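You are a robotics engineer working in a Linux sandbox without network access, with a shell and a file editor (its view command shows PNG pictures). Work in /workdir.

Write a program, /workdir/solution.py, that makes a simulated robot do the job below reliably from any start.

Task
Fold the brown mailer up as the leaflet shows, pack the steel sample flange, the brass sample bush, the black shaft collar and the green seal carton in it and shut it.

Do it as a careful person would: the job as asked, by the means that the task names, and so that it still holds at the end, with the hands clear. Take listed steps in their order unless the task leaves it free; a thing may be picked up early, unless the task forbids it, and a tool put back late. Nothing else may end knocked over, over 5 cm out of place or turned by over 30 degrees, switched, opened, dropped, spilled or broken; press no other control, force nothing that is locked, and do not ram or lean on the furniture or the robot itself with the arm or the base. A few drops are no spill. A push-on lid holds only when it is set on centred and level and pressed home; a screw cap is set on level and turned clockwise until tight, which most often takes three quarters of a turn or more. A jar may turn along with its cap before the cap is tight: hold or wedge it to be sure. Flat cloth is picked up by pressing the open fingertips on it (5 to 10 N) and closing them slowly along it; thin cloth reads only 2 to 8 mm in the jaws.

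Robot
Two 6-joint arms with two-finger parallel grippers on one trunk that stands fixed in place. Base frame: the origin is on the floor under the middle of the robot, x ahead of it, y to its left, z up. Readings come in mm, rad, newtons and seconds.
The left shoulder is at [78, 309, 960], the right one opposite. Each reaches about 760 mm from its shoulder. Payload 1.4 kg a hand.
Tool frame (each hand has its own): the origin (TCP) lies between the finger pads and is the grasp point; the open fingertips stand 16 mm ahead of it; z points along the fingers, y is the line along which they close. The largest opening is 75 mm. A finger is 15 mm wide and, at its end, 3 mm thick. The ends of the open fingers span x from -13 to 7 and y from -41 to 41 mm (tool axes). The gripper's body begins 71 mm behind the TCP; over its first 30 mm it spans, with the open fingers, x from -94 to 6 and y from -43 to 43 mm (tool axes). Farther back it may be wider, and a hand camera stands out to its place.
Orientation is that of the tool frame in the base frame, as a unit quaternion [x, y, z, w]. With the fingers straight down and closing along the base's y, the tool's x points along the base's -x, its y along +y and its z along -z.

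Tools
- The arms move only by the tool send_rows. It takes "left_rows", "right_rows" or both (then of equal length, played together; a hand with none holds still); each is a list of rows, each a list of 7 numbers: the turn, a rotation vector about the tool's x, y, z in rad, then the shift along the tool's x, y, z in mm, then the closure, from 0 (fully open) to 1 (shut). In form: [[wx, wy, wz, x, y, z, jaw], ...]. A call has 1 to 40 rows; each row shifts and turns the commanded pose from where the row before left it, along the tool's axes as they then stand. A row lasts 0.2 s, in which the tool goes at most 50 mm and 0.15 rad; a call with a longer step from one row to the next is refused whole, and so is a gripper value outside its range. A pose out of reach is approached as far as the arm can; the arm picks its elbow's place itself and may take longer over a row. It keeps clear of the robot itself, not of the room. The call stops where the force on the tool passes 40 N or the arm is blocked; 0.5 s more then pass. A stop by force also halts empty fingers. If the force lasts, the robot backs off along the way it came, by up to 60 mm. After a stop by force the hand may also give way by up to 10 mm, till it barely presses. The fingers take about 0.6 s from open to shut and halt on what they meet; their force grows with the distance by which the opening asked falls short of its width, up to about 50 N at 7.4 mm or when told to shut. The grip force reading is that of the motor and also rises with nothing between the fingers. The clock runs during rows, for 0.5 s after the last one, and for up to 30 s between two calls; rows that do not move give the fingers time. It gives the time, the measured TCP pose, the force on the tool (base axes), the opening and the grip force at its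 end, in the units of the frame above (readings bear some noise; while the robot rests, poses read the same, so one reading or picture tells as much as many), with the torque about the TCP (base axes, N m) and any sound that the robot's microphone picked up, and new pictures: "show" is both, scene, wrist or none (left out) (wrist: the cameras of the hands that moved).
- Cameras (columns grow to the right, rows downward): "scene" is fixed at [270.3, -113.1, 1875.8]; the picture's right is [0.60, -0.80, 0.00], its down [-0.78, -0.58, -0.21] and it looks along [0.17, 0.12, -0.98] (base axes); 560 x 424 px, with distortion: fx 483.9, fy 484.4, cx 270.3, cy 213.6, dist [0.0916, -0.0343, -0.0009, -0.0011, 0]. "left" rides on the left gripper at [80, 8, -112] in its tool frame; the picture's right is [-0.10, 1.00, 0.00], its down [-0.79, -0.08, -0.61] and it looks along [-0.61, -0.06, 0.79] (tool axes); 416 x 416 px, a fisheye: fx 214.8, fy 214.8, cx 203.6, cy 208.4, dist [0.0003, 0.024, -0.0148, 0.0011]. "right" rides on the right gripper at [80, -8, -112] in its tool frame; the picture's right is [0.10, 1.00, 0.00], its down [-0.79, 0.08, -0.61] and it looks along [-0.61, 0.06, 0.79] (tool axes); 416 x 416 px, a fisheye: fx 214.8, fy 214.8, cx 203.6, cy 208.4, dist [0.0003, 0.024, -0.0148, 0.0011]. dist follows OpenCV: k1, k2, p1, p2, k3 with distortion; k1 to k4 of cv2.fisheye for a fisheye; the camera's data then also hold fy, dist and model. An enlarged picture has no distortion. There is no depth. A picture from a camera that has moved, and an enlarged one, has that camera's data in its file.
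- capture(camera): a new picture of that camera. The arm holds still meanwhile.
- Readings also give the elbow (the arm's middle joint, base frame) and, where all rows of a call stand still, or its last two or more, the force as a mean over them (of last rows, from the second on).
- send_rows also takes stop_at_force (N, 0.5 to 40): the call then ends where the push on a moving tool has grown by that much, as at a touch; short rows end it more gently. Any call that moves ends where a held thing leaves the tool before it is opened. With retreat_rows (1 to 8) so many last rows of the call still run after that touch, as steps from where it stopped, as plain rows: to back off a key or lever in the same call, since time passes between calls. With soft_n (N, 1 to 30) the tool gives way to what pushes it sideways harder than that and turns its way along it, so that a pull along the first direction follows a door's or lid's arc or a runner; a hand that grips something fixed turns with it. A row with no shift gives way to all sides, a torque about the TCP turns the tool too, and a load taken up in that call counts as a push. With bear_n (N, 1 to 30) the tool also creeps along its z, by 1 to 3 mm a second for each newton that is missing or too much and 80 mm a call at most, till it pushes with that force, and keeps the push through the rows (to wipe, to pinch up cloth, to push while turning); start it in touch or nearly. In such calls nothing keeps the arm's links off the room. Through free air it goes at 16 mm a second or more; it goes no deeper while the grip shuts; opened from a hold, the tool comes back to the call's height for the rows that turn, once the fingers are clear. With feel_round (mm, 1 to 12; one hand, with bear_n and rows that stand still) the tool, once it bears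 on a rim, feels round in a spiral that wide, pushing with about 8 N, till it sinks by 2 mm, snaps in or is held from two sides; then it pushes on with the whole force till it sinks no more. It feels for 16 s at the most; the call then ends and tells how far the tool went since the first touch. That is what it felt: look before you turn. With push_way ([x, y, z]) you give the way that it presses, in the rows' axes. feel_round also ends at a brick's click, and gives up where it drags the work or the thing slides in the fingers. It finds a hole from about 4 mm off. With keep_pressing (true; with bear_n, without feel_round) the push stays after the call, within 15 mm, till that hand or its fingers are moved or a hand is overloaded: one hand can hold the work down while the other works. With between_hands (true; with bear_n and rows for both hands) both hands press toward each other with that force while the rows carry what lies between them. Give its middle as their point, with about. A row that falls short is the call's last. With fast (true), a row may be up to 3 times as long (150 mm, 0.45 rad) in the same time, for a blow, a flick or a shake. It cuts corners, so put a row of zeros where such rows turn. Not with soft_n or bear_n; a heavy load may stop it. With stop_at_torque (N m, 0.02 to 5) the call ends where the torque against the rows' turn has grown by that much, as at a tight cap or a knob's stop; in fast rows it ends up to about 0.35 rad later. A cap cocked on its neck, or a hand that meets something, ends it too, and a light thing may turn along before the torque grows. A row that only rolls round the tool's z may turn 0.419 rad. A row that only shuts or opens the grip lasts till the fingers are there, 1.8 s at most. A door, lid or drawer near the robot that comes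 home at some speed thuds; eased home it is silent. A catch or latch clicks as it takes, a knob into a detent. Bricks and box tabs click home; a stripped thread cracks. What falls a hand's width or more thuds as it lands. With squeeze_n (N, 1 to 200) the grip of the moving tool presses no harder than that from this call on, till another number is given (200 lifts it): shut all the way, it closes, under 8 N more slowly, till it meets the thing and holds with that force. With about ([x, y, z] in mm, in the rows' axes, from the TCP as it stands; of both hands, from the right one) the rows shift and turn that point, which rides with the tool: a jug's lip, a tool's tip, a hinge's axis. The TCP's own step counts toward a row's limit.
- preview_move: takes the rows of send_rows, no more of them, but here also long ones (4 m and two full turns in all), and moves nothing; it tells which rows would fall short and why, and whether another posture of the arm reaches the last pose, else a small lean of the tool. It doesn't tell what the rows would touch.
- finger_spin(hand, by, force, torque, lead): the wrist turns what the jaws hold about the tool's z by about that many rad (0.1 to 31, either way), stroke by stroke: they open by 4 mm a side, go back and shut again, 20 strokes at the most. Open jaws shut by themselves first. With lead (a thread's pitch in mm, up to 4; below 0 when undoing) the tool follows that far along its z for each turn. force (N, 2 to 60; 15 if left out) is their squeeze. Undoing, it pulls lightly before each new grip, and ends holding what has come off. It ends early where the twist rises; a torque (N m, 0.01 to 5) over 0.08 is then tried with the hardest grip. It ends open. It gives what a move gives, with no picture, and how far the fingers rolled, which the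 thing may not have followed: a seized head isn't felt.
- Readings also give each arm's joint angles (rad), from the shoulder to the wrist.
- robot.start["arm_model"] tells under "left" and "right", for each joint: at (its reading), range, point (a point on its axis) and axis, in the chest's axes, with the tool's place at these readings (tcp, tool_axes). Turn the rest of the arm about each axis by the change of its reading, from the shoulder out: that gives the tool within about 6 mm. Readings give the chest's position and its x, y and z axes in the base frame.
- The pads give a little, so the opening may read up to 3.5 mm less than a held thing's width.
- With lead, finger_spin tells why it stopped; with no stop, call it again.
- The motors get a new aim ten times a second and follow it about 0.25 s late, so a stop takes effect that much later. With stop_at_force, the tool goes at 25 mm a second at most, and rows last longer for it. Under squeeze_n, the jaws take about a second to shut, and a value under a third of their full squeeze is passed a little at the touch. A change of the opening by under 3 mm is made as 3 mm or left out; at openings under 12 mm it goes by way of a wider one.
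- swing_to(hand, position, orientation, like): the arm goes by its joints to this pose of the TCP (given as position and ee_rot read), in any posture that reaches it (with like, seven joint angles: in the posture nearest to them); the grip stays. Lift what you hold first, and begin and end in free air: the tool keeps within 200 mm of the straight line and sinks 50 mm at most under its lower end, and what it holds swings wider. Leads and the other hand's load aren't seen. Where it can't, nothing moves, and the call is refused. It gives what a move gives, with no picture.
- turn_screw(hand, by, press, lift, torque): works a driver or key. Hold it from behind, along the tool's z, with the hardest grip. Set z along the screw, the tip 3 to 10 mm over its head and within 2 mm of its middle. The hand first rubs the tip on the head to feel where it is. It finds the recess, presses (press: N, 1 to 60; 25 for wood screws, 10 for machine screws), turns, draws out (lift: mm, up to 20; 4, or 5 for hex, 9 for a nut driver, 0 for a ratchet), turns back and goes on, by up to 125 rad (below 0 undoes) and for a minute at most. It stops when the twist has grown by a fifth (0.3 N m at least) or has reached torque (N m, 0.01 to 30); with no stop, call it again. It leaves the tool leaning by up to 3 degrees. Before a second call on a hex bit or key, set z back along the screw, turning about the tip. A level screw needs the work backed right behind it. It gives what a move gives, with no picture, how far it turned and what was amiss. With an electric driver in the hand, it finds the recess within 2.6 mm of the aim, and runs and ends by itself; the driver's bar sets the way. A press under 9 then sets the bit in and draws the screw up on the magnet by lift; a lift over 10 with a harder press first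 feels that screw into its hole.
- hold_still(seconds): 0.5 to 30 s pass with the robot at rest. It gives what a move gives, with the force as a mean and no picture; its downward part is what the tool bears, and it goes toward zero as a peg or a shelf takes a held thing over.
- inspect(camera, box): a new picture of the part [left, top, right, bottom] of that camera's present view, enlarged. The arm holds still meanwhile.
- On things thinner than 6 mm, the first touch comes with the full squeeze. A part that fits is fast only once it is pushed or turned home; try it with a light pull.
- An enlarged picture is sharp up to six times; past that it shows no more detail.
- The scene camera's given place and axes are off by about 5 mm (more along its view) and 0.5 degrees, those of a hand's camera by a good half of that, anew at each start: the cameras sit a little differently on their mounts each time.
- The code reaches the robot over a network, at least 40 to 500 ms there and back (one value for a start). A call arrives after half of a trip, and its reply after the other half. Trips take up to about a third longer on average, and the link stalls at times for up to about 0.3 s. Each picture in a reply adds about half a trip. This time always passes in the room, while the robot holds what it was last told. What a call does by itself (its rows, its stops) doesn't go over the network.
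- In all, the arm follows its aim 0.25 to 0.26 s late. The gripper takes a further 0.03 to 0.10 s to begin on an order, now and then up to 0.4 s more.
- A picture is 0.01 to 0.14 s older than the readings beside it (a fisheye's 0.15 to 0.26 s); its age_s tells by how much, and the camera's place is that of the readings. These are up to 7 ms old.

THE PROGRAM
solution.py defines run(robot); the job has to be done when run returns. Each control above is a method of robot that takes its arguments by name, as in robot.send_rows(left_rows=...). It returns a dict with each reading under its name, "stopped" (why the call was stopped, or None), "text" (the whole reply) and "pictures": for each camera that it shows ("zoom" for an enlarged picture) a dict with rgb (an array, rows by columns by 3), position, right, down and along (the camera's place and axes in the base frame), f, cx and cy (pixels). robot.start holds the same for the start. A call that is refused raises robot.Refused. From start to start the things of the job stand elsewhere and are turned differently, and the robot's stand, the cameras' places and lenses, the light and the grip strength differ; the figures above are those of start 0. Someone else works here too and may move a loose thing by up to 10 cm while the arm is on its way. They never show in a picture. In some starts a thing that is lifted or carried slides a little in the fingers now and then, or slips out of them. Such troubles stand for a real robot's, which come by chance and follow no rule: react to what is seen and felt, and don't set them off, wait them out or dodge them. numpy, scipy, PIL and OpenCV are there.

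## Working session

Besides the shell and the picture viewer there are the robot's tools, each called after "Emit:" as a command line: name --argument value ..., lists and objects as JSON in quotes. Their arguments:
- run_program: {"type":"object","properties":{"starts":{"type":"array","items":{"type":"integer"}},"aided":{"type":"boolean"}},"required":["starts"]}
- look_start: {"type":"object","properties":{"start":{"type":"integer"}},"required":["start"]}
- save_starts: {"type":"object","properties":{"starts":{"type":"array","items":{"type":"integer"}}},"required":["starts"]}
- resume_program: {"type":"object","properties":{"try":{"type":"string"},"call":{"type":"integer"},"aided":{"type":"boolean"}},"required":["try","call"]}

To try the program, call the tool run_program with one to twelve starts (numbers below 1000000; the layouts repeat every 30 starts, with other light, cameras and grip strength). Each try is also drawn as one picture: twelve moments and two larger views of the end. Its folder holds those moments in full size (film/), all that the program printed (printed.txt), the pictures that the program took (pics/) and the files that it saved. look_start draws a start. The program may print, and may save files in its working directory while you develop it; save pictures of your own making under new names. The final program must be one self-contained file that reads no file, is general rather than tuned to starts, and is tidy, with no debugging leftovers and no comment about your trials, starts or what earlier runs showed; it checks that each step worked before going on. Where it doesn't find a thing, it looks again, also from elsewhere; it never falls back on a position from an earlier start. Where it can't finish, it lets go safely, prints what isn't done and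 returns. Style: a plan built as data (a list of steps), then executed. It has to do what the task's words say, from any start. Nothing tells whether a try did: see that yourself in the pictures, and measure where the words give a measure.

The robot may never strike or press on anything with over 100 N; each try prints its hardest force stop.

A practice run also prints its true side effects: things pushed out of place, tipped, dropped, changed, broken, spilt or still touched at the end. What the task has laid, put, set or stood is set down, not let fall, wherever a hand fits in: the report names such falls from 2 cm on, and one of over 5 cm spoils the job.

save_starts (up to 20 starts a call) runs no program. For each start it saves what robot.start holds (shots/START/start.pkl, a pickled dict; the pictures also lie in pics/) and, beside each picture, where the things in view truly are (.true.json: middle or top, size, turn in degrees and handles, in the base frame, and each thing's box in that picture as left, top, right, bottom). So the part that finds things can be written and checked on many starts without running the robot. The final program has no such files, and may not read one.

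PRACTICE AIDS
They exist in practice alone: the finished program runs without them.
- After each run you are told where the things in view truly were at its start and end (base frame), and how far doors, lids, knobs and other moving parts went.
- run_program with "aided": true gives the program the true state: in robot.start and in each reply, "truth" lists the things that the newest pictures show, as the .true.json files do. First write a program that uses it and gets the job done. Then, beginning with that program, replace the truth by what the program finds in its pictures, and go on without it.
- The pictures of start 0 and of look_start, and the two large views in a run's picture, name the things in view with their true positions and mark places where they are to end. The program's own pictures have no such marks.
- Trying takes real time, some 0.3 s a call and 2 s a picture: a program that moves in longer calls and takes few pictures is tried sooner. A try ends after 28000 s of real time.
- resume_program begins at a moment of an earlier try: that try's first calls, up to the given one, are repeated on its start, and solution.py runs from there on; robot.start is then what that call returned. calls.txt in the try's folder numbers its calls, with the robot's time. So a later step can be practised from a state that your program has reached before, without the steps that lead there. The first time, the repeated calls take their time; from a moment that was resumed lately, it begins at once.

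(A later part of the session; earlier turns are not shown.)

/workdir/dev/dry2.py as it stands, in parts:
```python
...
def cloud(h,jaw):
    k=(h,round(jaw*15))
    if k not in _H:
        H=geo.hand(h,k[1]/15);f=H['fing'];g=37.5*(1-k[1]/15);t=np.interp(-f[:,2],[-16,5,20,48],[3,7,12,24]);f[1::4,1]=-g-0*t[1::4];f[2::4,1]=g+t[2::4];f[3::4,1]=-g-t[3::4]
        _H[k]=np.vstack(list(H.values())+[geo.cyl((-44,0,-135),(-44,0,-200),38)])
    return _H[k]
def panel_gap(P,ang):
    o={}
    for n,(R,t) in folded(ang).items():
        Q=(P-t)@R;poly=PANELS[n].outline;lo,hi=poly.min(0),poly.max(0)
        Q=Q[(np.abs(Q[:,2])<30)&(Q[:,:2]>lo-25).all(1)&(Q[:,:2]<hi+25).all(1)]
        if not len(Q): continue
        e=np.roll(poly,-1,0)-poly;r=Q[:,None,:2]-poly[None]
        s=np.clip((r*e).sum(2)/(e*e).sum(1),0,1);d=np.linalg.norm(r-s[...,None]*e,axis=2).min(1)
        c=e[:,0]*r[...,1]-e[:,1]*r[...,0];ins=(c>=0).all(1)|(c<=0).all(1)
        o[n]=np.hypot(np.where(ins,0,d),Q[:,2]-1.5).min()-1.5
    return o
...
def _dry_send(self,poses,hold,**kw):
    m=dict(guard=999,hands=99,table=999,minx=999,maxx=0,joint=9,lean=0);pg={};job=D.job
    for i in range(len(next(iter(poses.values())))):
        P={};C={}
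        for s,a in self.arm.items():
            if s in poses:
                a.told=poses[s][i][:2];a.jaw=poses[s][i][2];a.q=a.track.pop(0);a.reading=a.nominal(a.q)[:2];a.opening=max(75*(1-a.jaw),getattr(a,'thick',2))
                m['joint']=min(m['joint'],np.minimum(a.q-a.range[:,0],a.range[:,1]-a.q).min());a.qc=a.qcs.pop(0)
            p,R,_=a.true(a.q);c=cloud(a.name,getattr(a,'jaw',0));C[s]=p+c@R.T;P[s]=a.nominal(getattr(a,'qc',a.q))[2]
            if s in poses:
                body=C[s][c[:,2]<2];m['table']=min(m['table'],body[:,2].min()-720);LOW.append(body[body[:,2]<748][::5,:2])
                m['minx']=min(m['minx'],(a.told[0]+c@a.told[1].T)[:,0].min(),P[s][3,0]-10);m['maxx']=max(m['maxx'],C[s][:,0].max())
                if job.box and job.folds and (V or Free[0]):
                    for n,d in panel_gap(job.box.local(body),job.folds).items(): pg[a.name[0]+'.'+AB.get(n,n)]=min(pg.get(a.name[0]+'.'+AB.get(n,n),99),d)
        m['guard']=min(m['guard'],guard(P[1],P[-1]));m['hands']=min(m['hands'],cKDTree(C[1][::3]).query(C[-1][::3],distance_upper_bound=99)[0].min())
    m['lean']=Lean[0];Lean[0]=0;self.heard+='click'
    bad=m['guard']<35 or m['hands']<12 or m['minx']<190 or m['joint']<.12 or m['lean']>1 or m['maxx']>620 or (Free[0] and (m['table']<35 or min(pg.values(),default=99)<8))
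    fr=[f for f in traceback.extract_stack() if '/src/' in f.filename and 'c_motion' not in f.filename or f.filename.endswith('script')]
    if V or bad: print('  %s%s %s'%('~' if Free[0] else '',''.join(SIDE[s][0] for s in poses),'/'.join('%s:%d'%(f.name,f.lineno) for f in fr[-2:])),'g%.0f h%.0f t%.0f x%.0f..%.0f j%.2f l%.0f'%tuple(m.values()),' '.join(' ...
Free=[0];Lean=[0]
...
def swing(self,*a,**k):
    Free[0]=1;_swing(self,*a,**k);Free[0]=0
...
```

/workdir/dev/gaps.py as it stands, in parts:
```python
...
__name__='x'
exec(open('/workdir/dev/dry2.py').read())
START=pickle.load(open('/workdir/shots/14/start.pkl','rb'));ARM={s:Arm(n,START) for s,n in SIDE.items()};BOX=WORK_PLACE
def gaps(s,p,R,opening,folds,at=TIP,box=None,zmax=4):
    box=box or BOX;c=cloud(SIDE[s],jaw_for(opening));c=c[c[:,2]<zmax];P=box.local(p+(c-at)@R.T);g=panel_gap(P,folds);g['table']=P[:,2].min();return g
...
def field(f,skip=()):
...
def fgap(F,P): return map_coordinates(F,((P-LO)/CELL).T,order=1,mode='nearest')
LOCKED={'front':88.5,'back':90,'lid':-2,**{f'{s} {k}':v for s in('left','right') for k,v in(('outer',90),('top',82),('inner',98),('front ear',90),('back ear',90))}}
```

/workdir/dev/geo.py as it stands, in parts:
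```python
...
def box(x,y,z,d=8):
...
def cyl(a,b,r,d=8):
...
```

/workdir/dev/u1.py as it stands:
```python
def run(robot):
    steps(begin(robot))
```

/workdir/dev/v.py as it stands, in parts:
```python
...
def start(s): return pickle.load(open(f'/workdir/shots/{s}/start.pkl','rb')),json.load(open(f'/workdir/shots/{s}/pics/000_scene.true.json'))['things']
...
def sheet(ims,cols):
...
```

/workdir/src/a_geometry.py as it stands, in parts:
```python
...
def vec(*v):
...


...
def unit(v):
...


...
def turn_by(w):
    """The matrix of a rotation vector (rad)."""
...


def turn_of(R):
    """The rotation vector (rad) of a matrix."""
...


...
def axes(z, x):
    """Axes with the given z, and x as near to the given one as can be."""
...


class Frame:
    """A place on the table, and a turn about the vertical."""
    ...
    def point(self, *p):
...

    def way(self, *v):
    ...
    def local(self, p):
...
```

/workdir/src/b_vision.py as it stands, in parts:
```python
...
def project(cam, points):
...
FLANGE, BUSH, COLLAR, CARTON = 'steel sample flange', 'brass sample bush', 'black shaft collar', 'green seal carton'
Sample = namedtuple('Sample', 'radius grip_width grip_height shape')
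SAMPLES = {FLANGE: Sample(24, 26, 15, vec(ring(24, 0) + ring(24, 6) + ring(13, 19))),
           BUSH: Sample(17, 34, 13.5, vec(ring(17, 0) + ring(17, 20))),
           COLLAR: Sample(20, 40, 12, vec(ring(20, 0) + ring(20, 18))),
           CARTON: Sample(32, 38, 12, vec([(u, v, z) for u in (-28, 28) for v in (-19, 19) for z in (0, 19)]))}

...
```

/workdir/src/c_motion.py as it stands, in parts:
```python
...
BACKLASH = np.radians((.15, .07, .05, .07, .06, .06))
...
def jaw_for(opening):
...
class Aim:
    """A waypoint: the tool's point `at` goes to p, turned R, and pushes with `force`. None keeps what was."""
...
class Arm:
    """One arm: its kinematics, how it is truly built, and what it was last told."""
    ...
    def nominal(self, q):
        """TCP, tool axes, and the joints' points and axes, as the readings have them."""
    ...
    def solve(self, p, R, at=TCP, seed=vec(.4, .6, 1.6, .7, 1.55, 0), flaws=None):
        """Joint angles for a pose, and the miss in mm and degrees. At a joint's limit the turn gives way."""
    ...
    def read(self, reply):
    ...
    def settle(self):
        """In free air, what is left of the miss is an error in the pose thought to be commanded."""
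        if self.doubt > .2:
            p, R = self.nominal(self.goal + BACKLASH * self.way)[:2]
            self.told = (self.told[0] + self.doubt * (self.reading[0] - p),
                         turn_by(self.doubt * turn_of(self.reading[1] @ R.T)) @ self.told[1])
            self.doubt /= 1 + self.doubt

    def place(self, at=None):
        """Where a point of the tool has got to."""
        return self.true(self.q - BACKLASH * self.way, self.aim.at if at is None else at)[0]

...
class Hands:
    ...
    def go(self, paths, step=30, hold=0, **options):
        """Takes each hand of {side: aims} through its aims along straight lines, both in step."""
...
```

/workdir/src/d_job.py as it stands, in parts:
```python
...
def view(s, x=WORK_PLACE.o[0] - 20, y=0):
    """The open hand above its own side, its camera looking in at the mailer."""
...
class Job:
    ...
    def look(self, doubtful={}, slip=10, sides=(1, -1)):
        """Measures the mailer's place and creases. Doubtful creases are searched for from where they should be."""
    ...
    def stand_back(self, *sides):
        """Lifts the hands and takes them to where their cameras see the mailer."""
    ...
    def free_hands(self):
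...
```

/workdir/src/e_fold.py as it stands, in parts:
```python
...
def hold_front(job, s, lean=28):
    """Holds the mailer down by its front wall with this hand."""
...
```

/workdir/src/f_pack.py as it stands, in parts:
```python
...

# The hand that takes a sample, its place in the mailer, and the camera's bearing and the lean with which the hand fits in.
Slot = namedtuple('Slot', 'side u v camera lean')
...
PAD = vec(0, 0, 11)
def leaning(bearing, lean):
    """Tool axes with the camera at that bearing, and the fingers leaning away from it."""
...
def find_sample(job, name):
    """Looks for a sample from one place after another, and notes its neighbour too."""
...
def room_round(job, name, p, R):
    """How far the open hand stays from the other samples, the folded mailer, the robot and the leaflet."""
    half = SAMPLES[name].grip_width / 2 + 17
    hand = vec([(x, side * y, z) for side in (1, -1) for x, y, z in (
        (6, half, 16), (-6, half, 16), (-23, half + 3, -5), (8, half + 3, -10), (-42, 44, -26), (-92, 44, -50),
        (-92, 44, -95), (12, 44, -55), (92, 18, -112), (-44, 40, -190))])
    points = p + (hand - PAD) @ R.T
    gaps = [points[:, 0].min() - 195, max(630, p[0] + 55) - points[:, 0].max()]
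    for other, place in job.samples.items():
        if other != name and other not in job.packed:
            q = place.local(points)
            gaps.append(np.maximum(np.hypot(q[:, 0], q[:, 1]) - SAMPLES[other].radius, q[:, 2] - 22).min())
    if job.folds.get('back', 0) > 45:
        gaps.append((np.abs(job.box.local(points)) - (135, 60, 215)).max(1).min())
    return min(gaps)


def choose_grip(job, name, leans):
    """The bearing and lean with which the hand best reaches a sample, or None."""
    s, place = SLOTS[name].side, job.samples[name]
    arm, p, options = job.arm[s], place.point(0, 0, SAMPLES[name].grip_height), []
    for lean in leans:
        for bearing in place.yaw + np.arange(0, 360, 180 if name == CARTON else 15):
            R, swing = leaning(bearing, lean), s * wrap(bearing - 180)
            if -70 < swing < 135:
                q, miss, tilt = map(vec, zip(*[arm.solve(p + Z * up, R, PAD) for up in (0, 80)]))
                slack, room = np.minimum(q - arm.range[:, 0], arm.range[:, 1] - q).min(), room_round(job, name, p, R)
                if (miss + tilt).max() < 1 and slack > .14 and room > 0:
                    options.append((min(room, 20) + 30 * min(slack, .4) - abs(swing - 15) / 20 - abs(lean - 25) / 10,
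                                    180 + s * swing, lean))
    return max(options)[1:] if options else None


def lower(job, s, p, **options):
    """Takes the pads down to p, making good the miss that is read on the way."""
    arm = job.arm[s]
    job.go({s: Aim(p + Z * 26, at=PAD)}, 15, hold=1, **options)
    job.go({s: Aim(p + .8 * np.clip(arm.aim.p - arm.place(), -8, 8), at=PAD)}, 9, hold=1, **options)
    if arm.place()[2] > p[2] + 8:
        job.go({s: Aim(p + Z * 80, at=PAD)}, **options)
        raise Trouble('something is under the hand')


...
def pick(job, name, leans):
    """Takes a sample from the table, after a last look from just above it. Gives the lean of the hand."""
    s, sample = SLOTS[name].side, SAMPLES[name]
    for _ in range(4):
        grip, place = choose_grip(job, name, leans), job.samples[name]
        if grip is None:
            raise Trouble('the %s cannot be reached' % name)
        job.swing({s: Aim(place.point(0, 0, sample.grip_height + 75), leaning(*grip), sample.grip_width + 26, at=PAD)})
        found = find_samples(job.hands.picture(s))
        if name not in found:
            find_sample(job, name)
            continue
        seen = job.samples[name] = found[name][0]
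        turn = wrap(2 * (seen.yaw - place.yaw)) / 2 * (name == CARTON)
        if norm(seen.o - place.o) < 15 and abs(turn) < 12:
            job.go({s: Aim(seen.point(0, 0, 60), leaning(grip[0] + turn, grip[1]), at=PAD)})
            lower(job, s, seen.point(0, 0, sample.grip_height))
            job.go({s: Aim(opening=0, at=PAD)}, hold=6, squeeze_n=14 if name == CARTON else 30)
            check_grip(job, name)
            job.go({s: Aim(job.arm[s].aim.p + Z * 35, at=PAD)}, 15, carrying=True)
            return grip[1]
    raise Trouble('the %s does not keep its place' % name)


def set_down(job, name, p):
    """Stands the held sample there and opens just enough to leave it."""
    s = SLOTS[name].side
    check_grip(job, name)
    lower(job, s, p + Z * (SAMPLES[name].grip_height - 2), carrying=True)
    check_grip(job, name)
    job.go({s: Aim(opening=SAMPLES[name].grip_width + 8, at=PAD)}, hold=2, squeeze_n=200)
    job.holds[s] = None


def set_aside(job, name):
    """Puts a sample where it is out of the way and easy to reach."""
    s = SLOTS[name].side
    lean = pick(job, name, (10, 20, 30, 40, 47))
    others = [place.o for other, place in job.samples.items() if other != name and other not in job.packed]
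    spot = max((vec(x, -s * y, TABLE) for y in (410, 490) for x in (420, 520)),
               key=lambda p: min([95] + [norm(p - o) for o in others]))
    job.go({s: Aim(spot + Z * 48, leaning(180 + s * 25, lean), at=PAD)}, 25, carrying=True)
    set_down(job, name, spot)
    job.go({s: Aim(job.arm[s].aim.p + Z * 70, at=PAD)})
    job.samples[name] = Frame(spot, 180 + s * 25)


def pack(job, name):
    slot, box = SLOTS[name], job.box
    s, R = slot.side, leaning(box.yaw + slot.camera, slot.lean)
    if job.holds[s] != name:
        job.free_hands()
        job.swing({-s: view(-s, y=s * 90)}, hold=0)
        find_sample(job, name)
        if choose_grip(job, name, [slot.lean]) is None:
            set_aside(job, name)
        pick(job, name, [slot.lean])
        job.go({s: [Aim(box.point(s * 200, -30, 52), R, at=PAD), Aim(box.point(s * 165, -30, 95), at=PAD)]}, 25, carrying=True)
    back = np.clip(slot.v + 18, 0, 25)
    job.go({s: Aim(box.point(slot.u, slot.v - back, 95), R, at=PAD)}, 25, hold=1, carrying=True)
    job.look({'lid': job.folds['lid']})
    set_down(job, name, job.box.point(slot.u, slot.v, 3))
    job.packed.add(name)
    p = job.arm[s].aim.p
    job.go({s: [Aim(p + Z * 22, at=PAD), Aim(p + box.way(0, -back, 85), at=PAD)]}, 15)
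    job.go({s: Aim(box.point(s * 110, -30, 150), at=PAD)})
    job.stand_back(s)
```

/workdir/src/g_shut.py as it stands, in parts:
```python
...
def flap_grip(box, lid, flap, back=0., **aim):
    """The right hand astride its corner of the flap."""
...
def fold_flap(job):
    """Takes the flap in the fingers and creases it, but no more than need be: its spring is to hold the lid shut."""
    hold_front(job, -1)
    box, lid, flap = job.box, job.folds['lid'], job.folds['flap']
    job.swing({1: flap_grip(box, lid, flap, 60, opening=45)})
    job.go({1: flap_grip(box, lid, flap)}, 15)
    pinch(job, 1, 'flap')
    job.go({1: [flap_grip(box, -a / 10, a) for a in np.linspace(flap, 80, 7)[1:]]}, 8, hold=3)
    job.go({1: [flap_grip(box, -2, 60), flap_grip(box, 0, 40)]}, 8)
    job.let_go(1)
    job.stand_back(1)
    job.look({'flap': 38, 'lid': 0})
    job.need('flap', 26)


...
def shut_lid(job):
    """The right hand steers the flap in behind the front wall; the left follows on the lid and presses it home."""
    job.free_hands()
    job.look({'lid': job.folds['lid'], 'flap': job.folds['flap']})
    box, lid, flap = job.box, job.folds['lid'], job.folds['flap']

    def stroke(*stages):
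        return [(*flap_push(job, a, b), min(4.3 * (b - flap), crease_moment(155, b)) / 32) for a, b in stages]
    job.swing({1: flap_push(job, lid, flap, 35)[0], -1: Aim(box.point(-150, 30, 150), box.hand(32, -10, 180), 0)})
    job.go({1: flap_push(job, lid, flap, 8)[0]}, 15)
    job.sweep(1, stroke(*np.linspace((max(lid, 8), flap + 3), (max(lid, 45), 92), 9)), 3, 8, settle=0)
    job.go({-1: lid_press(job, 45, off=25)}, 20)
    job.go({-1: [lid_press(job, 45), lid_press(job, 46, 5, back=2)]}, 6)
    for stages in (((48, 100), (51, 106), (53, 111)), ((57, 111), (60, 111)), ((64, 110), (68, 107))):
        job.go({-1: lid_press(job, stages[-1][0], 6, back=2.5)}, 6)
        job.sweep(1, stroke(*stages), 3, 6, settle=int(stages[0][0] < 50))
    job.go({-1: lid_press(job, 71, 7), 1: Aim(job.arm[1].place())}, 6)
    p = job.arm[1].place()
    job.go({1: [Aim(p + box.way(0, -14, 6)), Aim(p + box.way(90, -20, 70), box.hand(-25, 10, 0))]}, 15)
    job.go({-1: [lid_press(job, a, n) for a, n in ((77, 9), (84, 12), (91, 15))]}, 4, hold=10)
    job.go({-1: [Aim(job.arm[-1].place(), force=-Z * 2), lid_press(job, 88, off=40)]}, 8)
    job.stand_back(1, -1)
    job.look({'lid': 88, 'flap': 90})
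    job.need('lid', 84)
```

View /workdir/runs/051_start14/film.png

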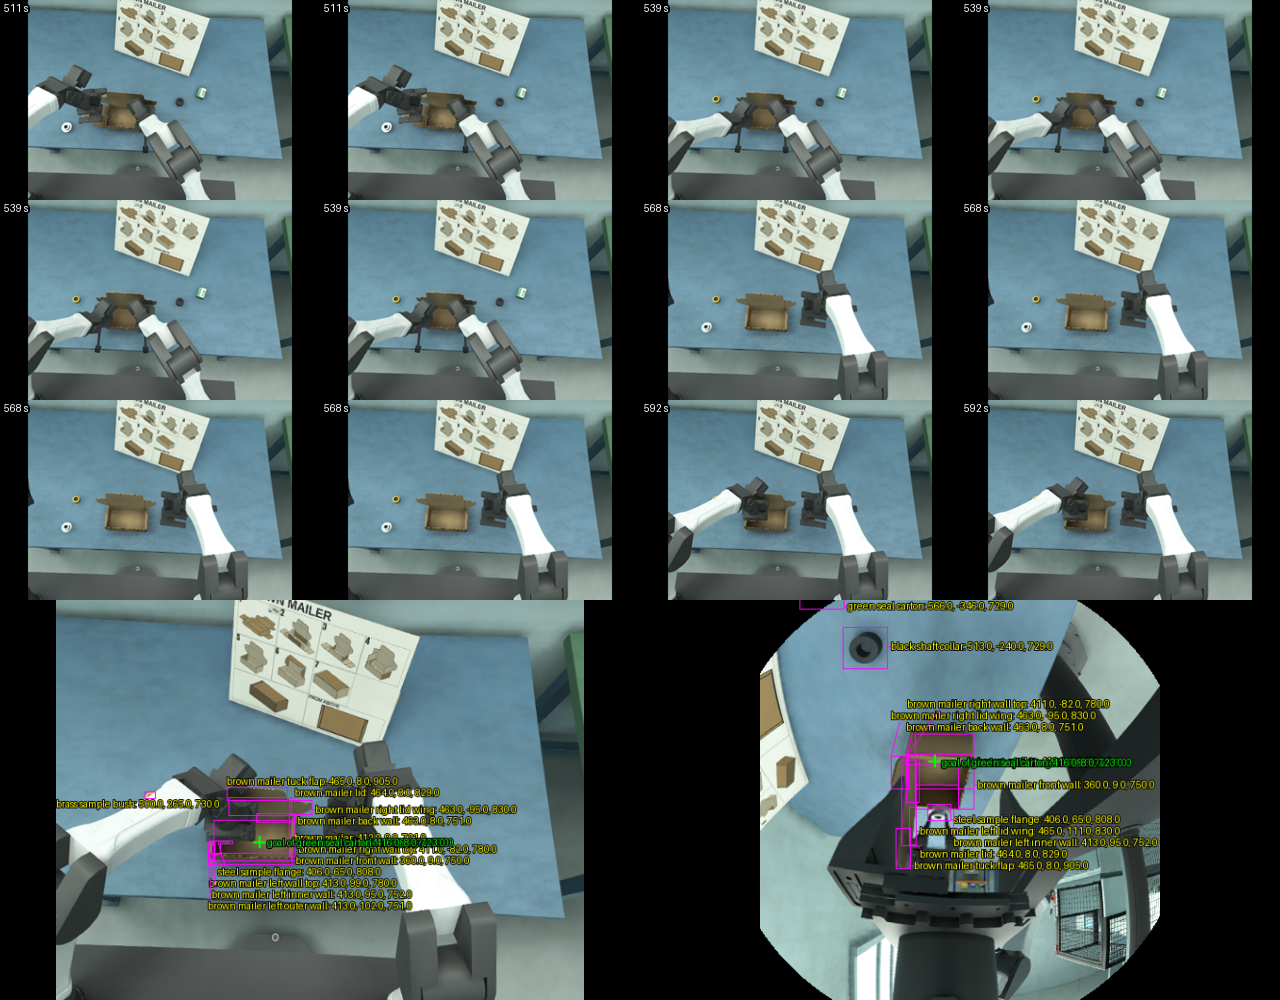

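```bash
cd /workdir && cat > /tmp/t.py <<'E'
exec(open('/workdir/dev/v.py').read())
import geo
S=pickle.load(open(glob.glob('/workdir/runs/051*/states.pkl')[0],'rb'))
# start picture (scene camera) with wrist boxes drawn
st,_=start(14)
ims=[]
for n in (14,24,3,7):
    st,_=start(n);cam=st['pictures']['scene'];cam={k:vec(v) if k in('position','right','down','along') else v for k,v in cam.items()}
    im=cv2.resize(cam['rgb'],None,fx=3,fy=3,interpolation=cv2.INTER_CUBIC)
    a=Arm('right',st);p,R,P,W=a.nominal(a.q);c5=p+R@vec(-44,0,-166);w=unit(P[4]-c5);up=unit(P[3]-c5);sd=np.cross(w,up)
    for d in (0,40,70,100):
        ring_=[c5+w*d+29*(up*i+sd*j) for i,j in((1,1),(1,-1),(-1,-1),(-1,1))]
        cv2.polylines(im,[np.round((project(cam,ring_)+.5)*3).astype(np.int32)],True,(255,0,0) if d else (0,255,0),1)
    c=np.round(project(cam,c5)*3).astype(int);im=np.pad(im,((200,200),(200,200),(0,0)));ims.append(np.ascontiguousarray(im[c[1]+50:c[1]+350,c[0]+50:c[0]+350]))
ims.append(np.array(Image.open(glob.glob('/workdir/runs/051*/pics/332_right.png')[0]).convert('RGB')))
f=np.array(Image.open(glob.glob('/workdir/runs/051*/film/11*')[0]).convert('RGB'));print(f.shape)
h,w=f.shape[:2];ims.append(cv2.resize(f[int(h*.25):int(h*.75),int(w*.25):int(w*.75)],(416,316),interpolation=cv2.INTER_CUBIC))
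sheet(ims,3)
E
cd dev && python3 /tmp/t.py 2>&1 | tail -3 || true; cd /workdir; PYTHONPATH=dev python3 /tmp/t.py | tail -2
```

```text
  File "/tmp/t.py", line 2, in <module>
    import geo
ModuleNotFoundError: No module named 'geo'Traceback (most recent call last):
  File "/tmp/t.py", line 1, in <module>
    exec(open('/workdir/dev/v.py').read())
    ~~~~^^^^^^^^^^^^^^^^^^^^^^^^^^^^^^^^^^
  File "<string>", line 3, in <module>
  File "<string>", line 9, in <module>
ModuleNotFoundError: No module named 'cv2'
```

View /tmp/a.png

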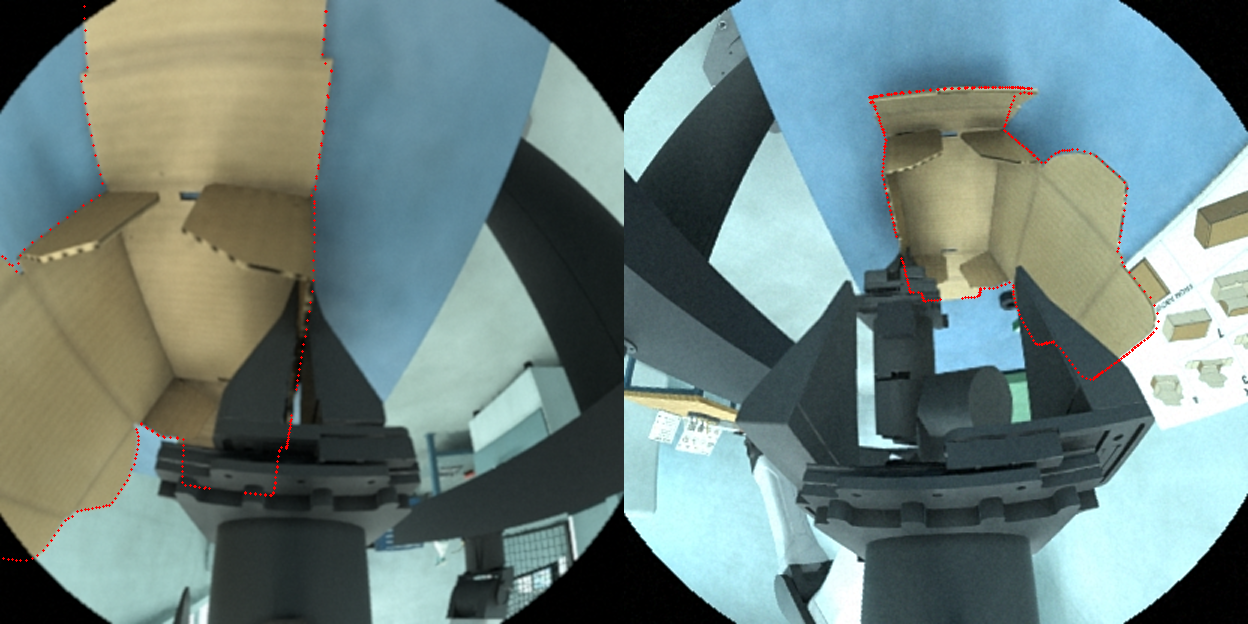

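```bash
cd /workdir && sed -i '/^import geo/d' /tmp/t.py && python3 /tmp/t.py | tail -2
```

```text
(400, 640, 3)
```

View /tmp/a.png

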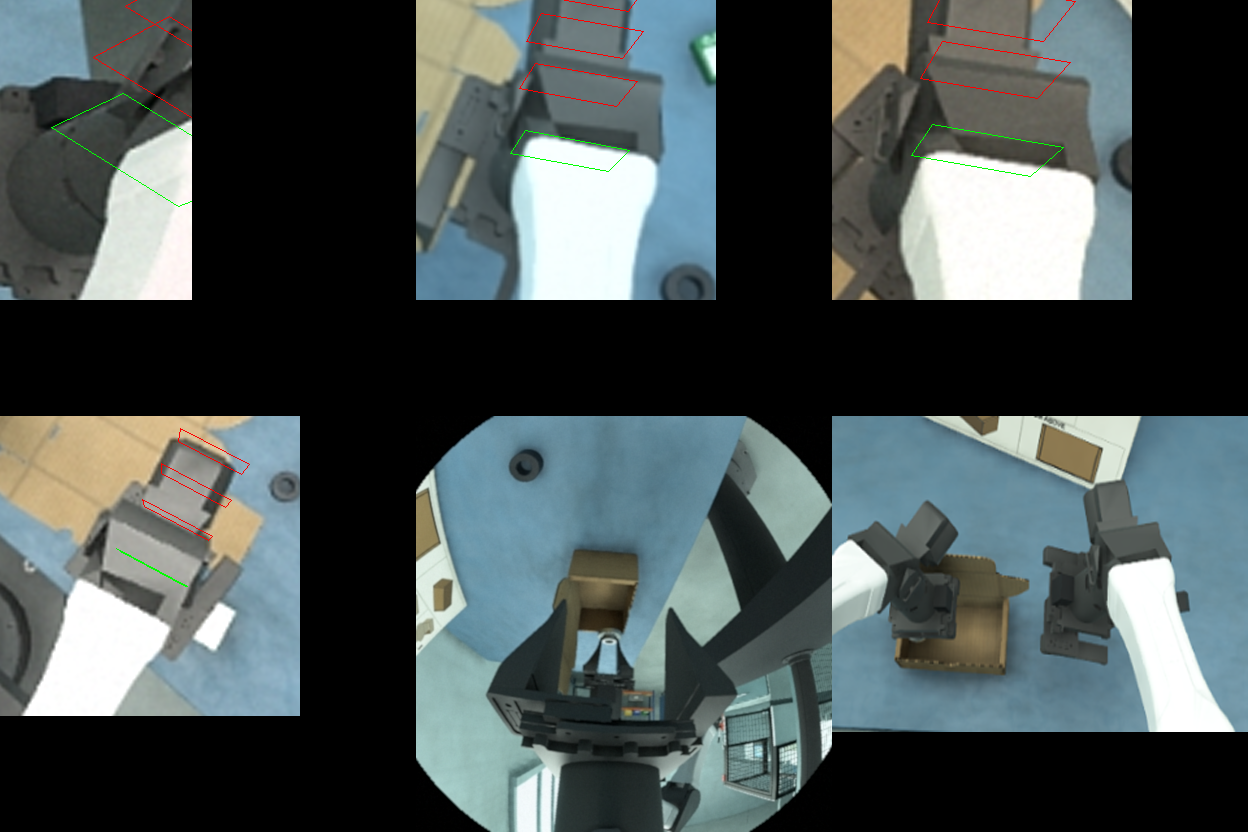

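```bash
cd /workdir && python3 - <<'E'
p='dev/dry2.py';t=open(p).read()
t=t.replace("def panel_gap(","""_M=geo.cyl((0,0,-30),(0,0,93),30)
def motor(a,q):
    p,R,P,W=a.nominal(q+np.radians(a.flaws[:6]));c5=p+R@vec(-44,0,-166);w=unit(P[4]-c5)
    return np.vstack([c5+_M@axes(w,P[3]-c5).T,geo.cyl(P[3]-W[3]*38,P[3]+W[3]*38,33,12)])+a.flaws[6:9]
def panel_gap(""")
t=t.replace("C[s]=p+c@R.T;","mo=motor(a,a.q);C[s]=np.vstack([p+c@R.T,mo]);")
t=t.replace("body=C[s][c[:,2]<2];","body=np.vstack([C[s][:len(c)][c[:,2]<2],mo]);")
t=t.replace("""                if job.box and job.folds and (V or Free[0]):""","""                if job.box and job.folds.get('back',0)>45:
                    g=min(panel_gap(job.box.local(mo),job.folds).values(),default=99);m['motor']=min(m['motor'],g)
                if job.box and job.folds and (V or Free[0]):""")
t=t.replace("joint=9,lean=0)","joint=9,lean=0,motor=99)").replace("j%.2f l%.0f'","j%.2f l%.0f m%.0f'").replace("or m['lean']>1 ","or m['lean']>1 or m['motor']<8 ")
open(p,'w').write(t)
E
cat > dev/packmap.py <<'E'
exec(open('/workdir/dev/gaps.py').read())
LO=vec(-200,-170,-9);F=field({**LOCKED,'back':90.5,'lid':-1.5},('base',))
def thin(h,w):
    c=cloud(h,jaw_for(w));g=w/2;f=c[c[:,2]>-54].copy();t=np.interp(-f[:,2],[-16,5,20,48],[3,7,12,24]);f[:,1]=np.sign(f[:,1])*np.minimum(g+t,44)
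    b=c[c[:,2]<=-54].copy();b[:,1]=np.clip(b[:,1],-44,44)
    return np.vstack([np.unique(f.round(1),axis=0),b[::2]])-vec(0,0,11)
us=np.arange(18,67,6);vs=np.arange(32,-25,-4)
if __name__=='x':
  for w,h in ((26,15),(38,12.5)):
    C=thin('right',w+7);best={}
    for b in range(270,381,10):
        for l in range(0,55,3):
            R=leaning(b,l);p=vec(40,0,3+h);q,e,t=ARM[1].solve(BOX.point(p),BOX.R@R,PAD)
            if e+t>1: continue
            P=np.vstack([C@R.T,BOX.local(motor(ARM[1],q))[::2]-p])+(0,0,3+h);P=P[P[:,2]>22]
            for u in us:
                for v in vs:
                    g=fgap(F,P+(u,v,0)).min()
                    if min(g,9)-l/30>best.get((u,v),(-9,))[0]: best[u,v]=min(g,9)-l/30,g,b,l
    print('w',w);print('    ',' '.join('%9d'%u for u in us))
    for v in vs: print('%4d'%v,' '.join('%2.0f/%3d/%2d'%best[u,v][1:] if best[u,v][1]>2.5 else '        .' for u in us))
E
OMP_NUM_THREADS=1 timeout 560 python3 dev/packmap.py;  python3 dev/dry2.py dev/u1.py 14 2>&1 | grep -v '^==' | cut -c1-120
```

```text
w 26
            18        24        30        36        42        48        54        60        66
  32  7/270/51  7/270/51  7/270/51  5/270/51         .         .         .         .         .
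  28  6/270/51  6/270/51  6/270/51  5/270/48         .         .         .         .         .
  24  9/270/48  9/270/48  9/270/48  5/270/48         .         .         .         .         .
  20  9/270/48  9/270/48  9/270/48  5/270/45         .         .         .         .         .
  16  8/270/45  8/270/45  8/270/45  6/270/42         .         .         .         .         .
  12  8/270/42  8/270/42  8/270/42  6/270/42         .         .         .         .         .
   8  9/270/39  9/270/39  9/270/39  8/270/39         .         .         .         .         .
   4  8/270/36  8/270/36  8/270/36  8/270/36  3/270/33         .         .         .         .
   0  7/270/33  7/270/33  7/270/33  7/270/33  3/270/33         .         .         .         .
  -4  6/270/30  6/270/30  6/270/30  6/270/30  3/270/30         .         .         .         .
  -8  5/270/30  5/270/30  5/270/30  5/270/30  4/270/27         .         .         .         .
 -12  5/270/27  5/270/27  5/270/27  5/270/27  4/270/27         .         .         .         .
 -16  4/270/24  4/270/24  4/270/24  4/270/24  4/270/24         .         .         .         .
 -20  4/270/21  4/270/21  4/270/21  4/270/21  4/270/21         .         .         .         .
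 -24         .         .         .         .         .         .         .         .         .
w 38
            18        24        30        36        42        48        54        60        66
  32  7/270/51  7/270/51  7/270/51  5/270/51         .         .         .         .         .
  28  5/270/48  5/270/48  5/270/48  5/270/48         .         .         .         .         .
  24  7/270/48  7/270/48  7/270/48  5/270/48         .         .         .         .         .
  20  8/270/45  8/270/45  8/270/45  5/270/45         .         .         .         .         .
  16  8/270/45  8/270/45  8/270/45  5/270/42         .         .         .         .         .
  12  7/270/42  7/270/42  7/270/42  5/270/39         .         .         .         .         .
   8  7/270/39  7/270/39  7/270/39  5/270/39         .         .         .         .         .
   4  7/270/36  7/270/36  7/270/36  5/270/36         .         .         .         .         .
   0  7/270/33  7/270/33  7/270/33  5/270/33         .         .         .         .         .
  -4  6/270/30  6/270/30  6/270/30  5/270/30         .         .         .         .         .
  -8  5/270/27  5/270/27  5/270/27  5/270/27         .         .         .         .         .
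 -12  4/270/24  4/270/24  4/270/24  4/270/24         .         .         .         .         .
 -16  3/270/24  3/270/24  3/270/24  3/270/24         .         .         .         .         .
 -20         .         .         .         .         .         .         .         .         .
 -24         .         .         .         .         .         .         .         .         .
  rl run:2/find_mailer:99 g385 h99 t237 x168..454 j0.08 l0 m99  
  ~rl run:2/find_mailer:100 g410 h99 t220 x176..490 j0.15 l0 m99  
  ~r run:2/calibrate:150 g429 h99 t81 x234..555 j0.55 l7 m99  
  ~l run:2/calibrate:150 g262 h99 t78 x235..615 j0.11 l0 m99  
  l run:2/turn_mailer:146 g162 h99 t74 x186..386 j0.74 l0 m99  
  l run:2/turn_mailer:155 g206 h99 t31 x204..427 j0.90 l0 m-1  
  l roll_side:302/lock_tab:262 g31 h9 t29 x216..434 j0.94 l0 m22  
  l set_down:111/lower:69 g159 h99 t50 x332..484 j0.79 l0 m-1  
  l set_down:111/lower:70 g168 h99 t24 x342..483 j0.91 l0 m-1  
  l pack:144/set_down:113 g171 h99 t24 x342..483 j0.96 l0 m-1  
  l run:2/pack:147 g154 h99 t36 x329..483 j0.73 l0 m-1  
  r set_down:111/lower:69 g164 h99 t47 x332..483 j0.86 l0 m-1  
  r set_down:111/lower:70 g176 h99 t20 x342..483 j0.99 l0 m-1  
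  r pack:144/set_down:113 g179 h99 t20 x342..483 j1.04 l0 m-1  
  r run:2/pack:147 g160 h99 t32 x329..483 j0.81 l0 m-1  
  l free_hands:85/let_go:72 g139 h86 t30 x273..426 j0.93 l0 m5  
  ~rl shut_lid:85/stand_back:80 g126 h50 t140 x268..542 j0.47 l0 m99 l.lid:-1 l.fl:-1 l.lw:6 
```

```bash
cd /workdir && python3 - <<'E'
p='src/f_pack.py';t=open(p).read()
a=t.index("# The hand that takes");b=t.index("PAD = ")
t=t[:a]+'''# The hand that takes a sample, its place in the mailer, and the lean with which the hand fits between wall and lid.
Slot = namedtuple('Slot', 'side u v lean')
SLOTS = {FLANGE: Slot(-1, -38, -15, 25), BUSH: Slot(-1, -23, 29, 49), COLLAR: Slot(1, 28, 28, 49), CARTON: Slot(1, 22, -15, 25)}
'''+t[b:]
t=t.replace("(92, 18, -112), (-44, 40, -190))])","(92, 20, -100), (-44, 40, -190))])")
t=t.replace("for bearing in place.yaw + np.arange(0, 360, 180 if name == CARTON else 15):","for bearing in place.yaw + np.arange(90, 450, 180 if name == CARTON else 15):")
t=t.replace("leaning(*grip), sample.grip_width + 26, at=PAD)","leaning(*grip), min(75, sample.grip_width + 26), at=PAD)")
t=t.replace("half = SAMPLES[name].grip_width / 2 + 17","half = min(41, SAMPLES[name].grip_width / 2 + 17)")
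t=t.replace("Frame(spot, 180 + s * 25)","Frame(spot, 90 + s * 25)")
t=t.replace('''def lower(job, s, p, **options):
    """Takes the pads down to p, making good the miss that is read on the way."""
    arm = job.arm[s]
    job.go({s: Aim(p + Z * 26, at=PAD)}, 15, hold=1, **options)''','''def lower(job, s, p, above, **options):
    """Takes the pads down to p by way of p + above, making good the miss that is read there."""
    arm = job.arm[s]
    job.go({s: Aim(p + above, at=PAD)}, 15, hold=1, **options)''')
t=t.replace("job.go({s: Aim(p + Z * 80, at=PAD)}, **options)","job.go({s: Aim(p + above + Z * 55, at=PAD)}, **options)")
t=t.replace("lower(job, s, seen.point(0, 0, sample.grip_height))","lower(job, s, seen.point(0, 0, sample.grip_height), Z * 26)")
t=t.replace("def set_down(job, name, p):","def set_down(job, name, p, above=Z * 26):").replace("grip_height - 2), carrying=True)","grip_height - 1.5), above, carrying=True)")
a=t.index("def pack(")
t=t[:a]+'''def pack(job, name):
    """Takes a sample over the side wall and stands it in its place, coming from in front of the lid."""
    s, u, v, lean = SLOTS[name]
    box, R = job.box, leaning(job.box.yaw - 90, lean)
    if job.holds[s] != name:
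        job.free_hands()
        job.swing({-s: view(-s, y=s * 90)}, hold=0)
        find_sample(job, name)
        if choose_grip(job, name, [lean]) is None:
            set_aside(job, name)
        pick(job, name, [lean])
        job.go({s: [Aim(box.point(s * 200, -10, 52), R, at=PAD), Aim(box.point(s * 165, -10, 92), at=PAD)]}, 25, carrying=True)
    slant = box.way(0, -lean / 5, 25)
    job.go({s: Aim(box.point(u, v - lean / 2.5, 92), R, at=PAD)}, 25, hold=1, carrying=True)
    job.look({'lid': job.folds['lid']})
    set_down(job, name, job.box.point(u, v, 3), slant)
    job.packed.add(name)
    p = job.arm[s].aim.p
    job.go({s: [Aim(p + slant, at=PAD), Aim(p + 2 * slant + Z * 40, at=PAD)]}, 15)
    job.go({s: Aim(box.point(s * 110, -20, 150), at=PAD)})
    job.stand_back(s)
'''
open(p,'w').write(t)
p='src/b_vision.py';t=open(p).read()
t=t.replace("Sample(24, 26, 15,","Sample(24, 30, 15,").replace("Sample(32, 38, 12,","Sample(32, 56, 13,").replace("Sample(20, 40, 12,","Sample(20, 40, 12.5,")
open(p,'w').write(t)
p='src/c_motion.py';t=open(p).read()
a=t.index("        if self.doubt > .2:");b=t.index("    def place(")
t=t[:a]+'''        p, R = self.nominal(self.goal + BACKLASH * self.way)[:2]
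        self.told = (self.told[0] + self.doubt * (self.reading[0] - p),
                     turn_by(self.doubt * turn_of(self.reading[1] @ R.T)) @ self.told[1])
        self.doubt = max(.2, self.doubt / (1 + self.doubt))

'''+t[b:]
open(p,'w').write(t)
p='src/g_shut.py';t=open(p).read()
t=t.replace('''    hold_front(job, -1)
    box, lid, flap = job.box, job.folds['lid'], job.folds['flap']
''','''    job.free_hands()
    job.look({'lid': job.folds['lid']})
    box, lid, flap = job.box, job.folds['lid'], job.folds['flap']
''')
t=t.replace("[flap_grip(box, -a / 10, a) for a in","[flap_grip(box, -a / 10, a, force=-Z * 4) for a in")
t=t.replace("    job.swing({1: flap_grip(box, lid, flap, 60, opening=45)})","    job.swing({1: flap_grip(box, lid, flap, 60, opening=45), -1: view(-1, y=60)})")
open(p,'w').write(t)
E
python3 dev/dry2.py dev/u1.py 14 2>&1 | sed -n '/12 roll/,$p' | cut -c1-120
cat > /tmp/t.py <<'E'
exec(open('/workdir/dev/v.py').read())
d=glob.glob('/workdir/runs/051*/pics/')[0];ims=[]
for n,box in (('322_left',(100,60,300,260)),('324_left',(130,90,280,240)),('333_left',(130,130,280,280))):
    ims.append(np.array(Image.open(d+n+'.png').convert('RGB').crop(box).resize((416,416),Image.BICUBIC)))
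sheet(ims,3)
E
python3 /tmp/t.py
```

```text
== c1 t0 12 roll and lock the left side
  l roll_side:302/lock_tab:262 g31 h9 t29 x216..434 j0.94 l0 m22  
== c1 t0 13 pack the steel sample flange
== c1 t0 14 pack the brass sample bush
== c1 t0 15 pack the black shaft collar
== c1 t0 16 pack the green seal carton
  ~r pack:139/pick:89 g461 h99 t94 x277..652 j0.43 l0 m99  
  r pack:139/pick:97 g460 h99 t65 x494..652 j0.52 l0 m99  
  r pick:98/lower:68 g460 h99 t44 x494..652 j0.55 l0 m99  
  r pick:98/lower:69 g460 h99 t18 x493..652 j0.60 l0 m99  
  r pack:139/pick:99 g460 h99 t18 x502..652 j0.64 l0 m99  
  r pack:139/pick:101 g460 h99 t32 x507..652 j0.55 l0 m99  
  r run:2/pack:140 g281 h99 t55 x241..633 j0.71 l0 m99  
== c1 t0 17 fold the left wing in
== c1 t0 18 fold the right wing in
== c1 t0 19 fold the flap
== c1 t0 20 shut the lid
  ~rl shut_lid:86/stand_back:80 g126 h50 t140 x268..542 j0.47 l0 m99 l.lid:-1 l.fl:-1 l.lw:6 
== c1 t0 end
```

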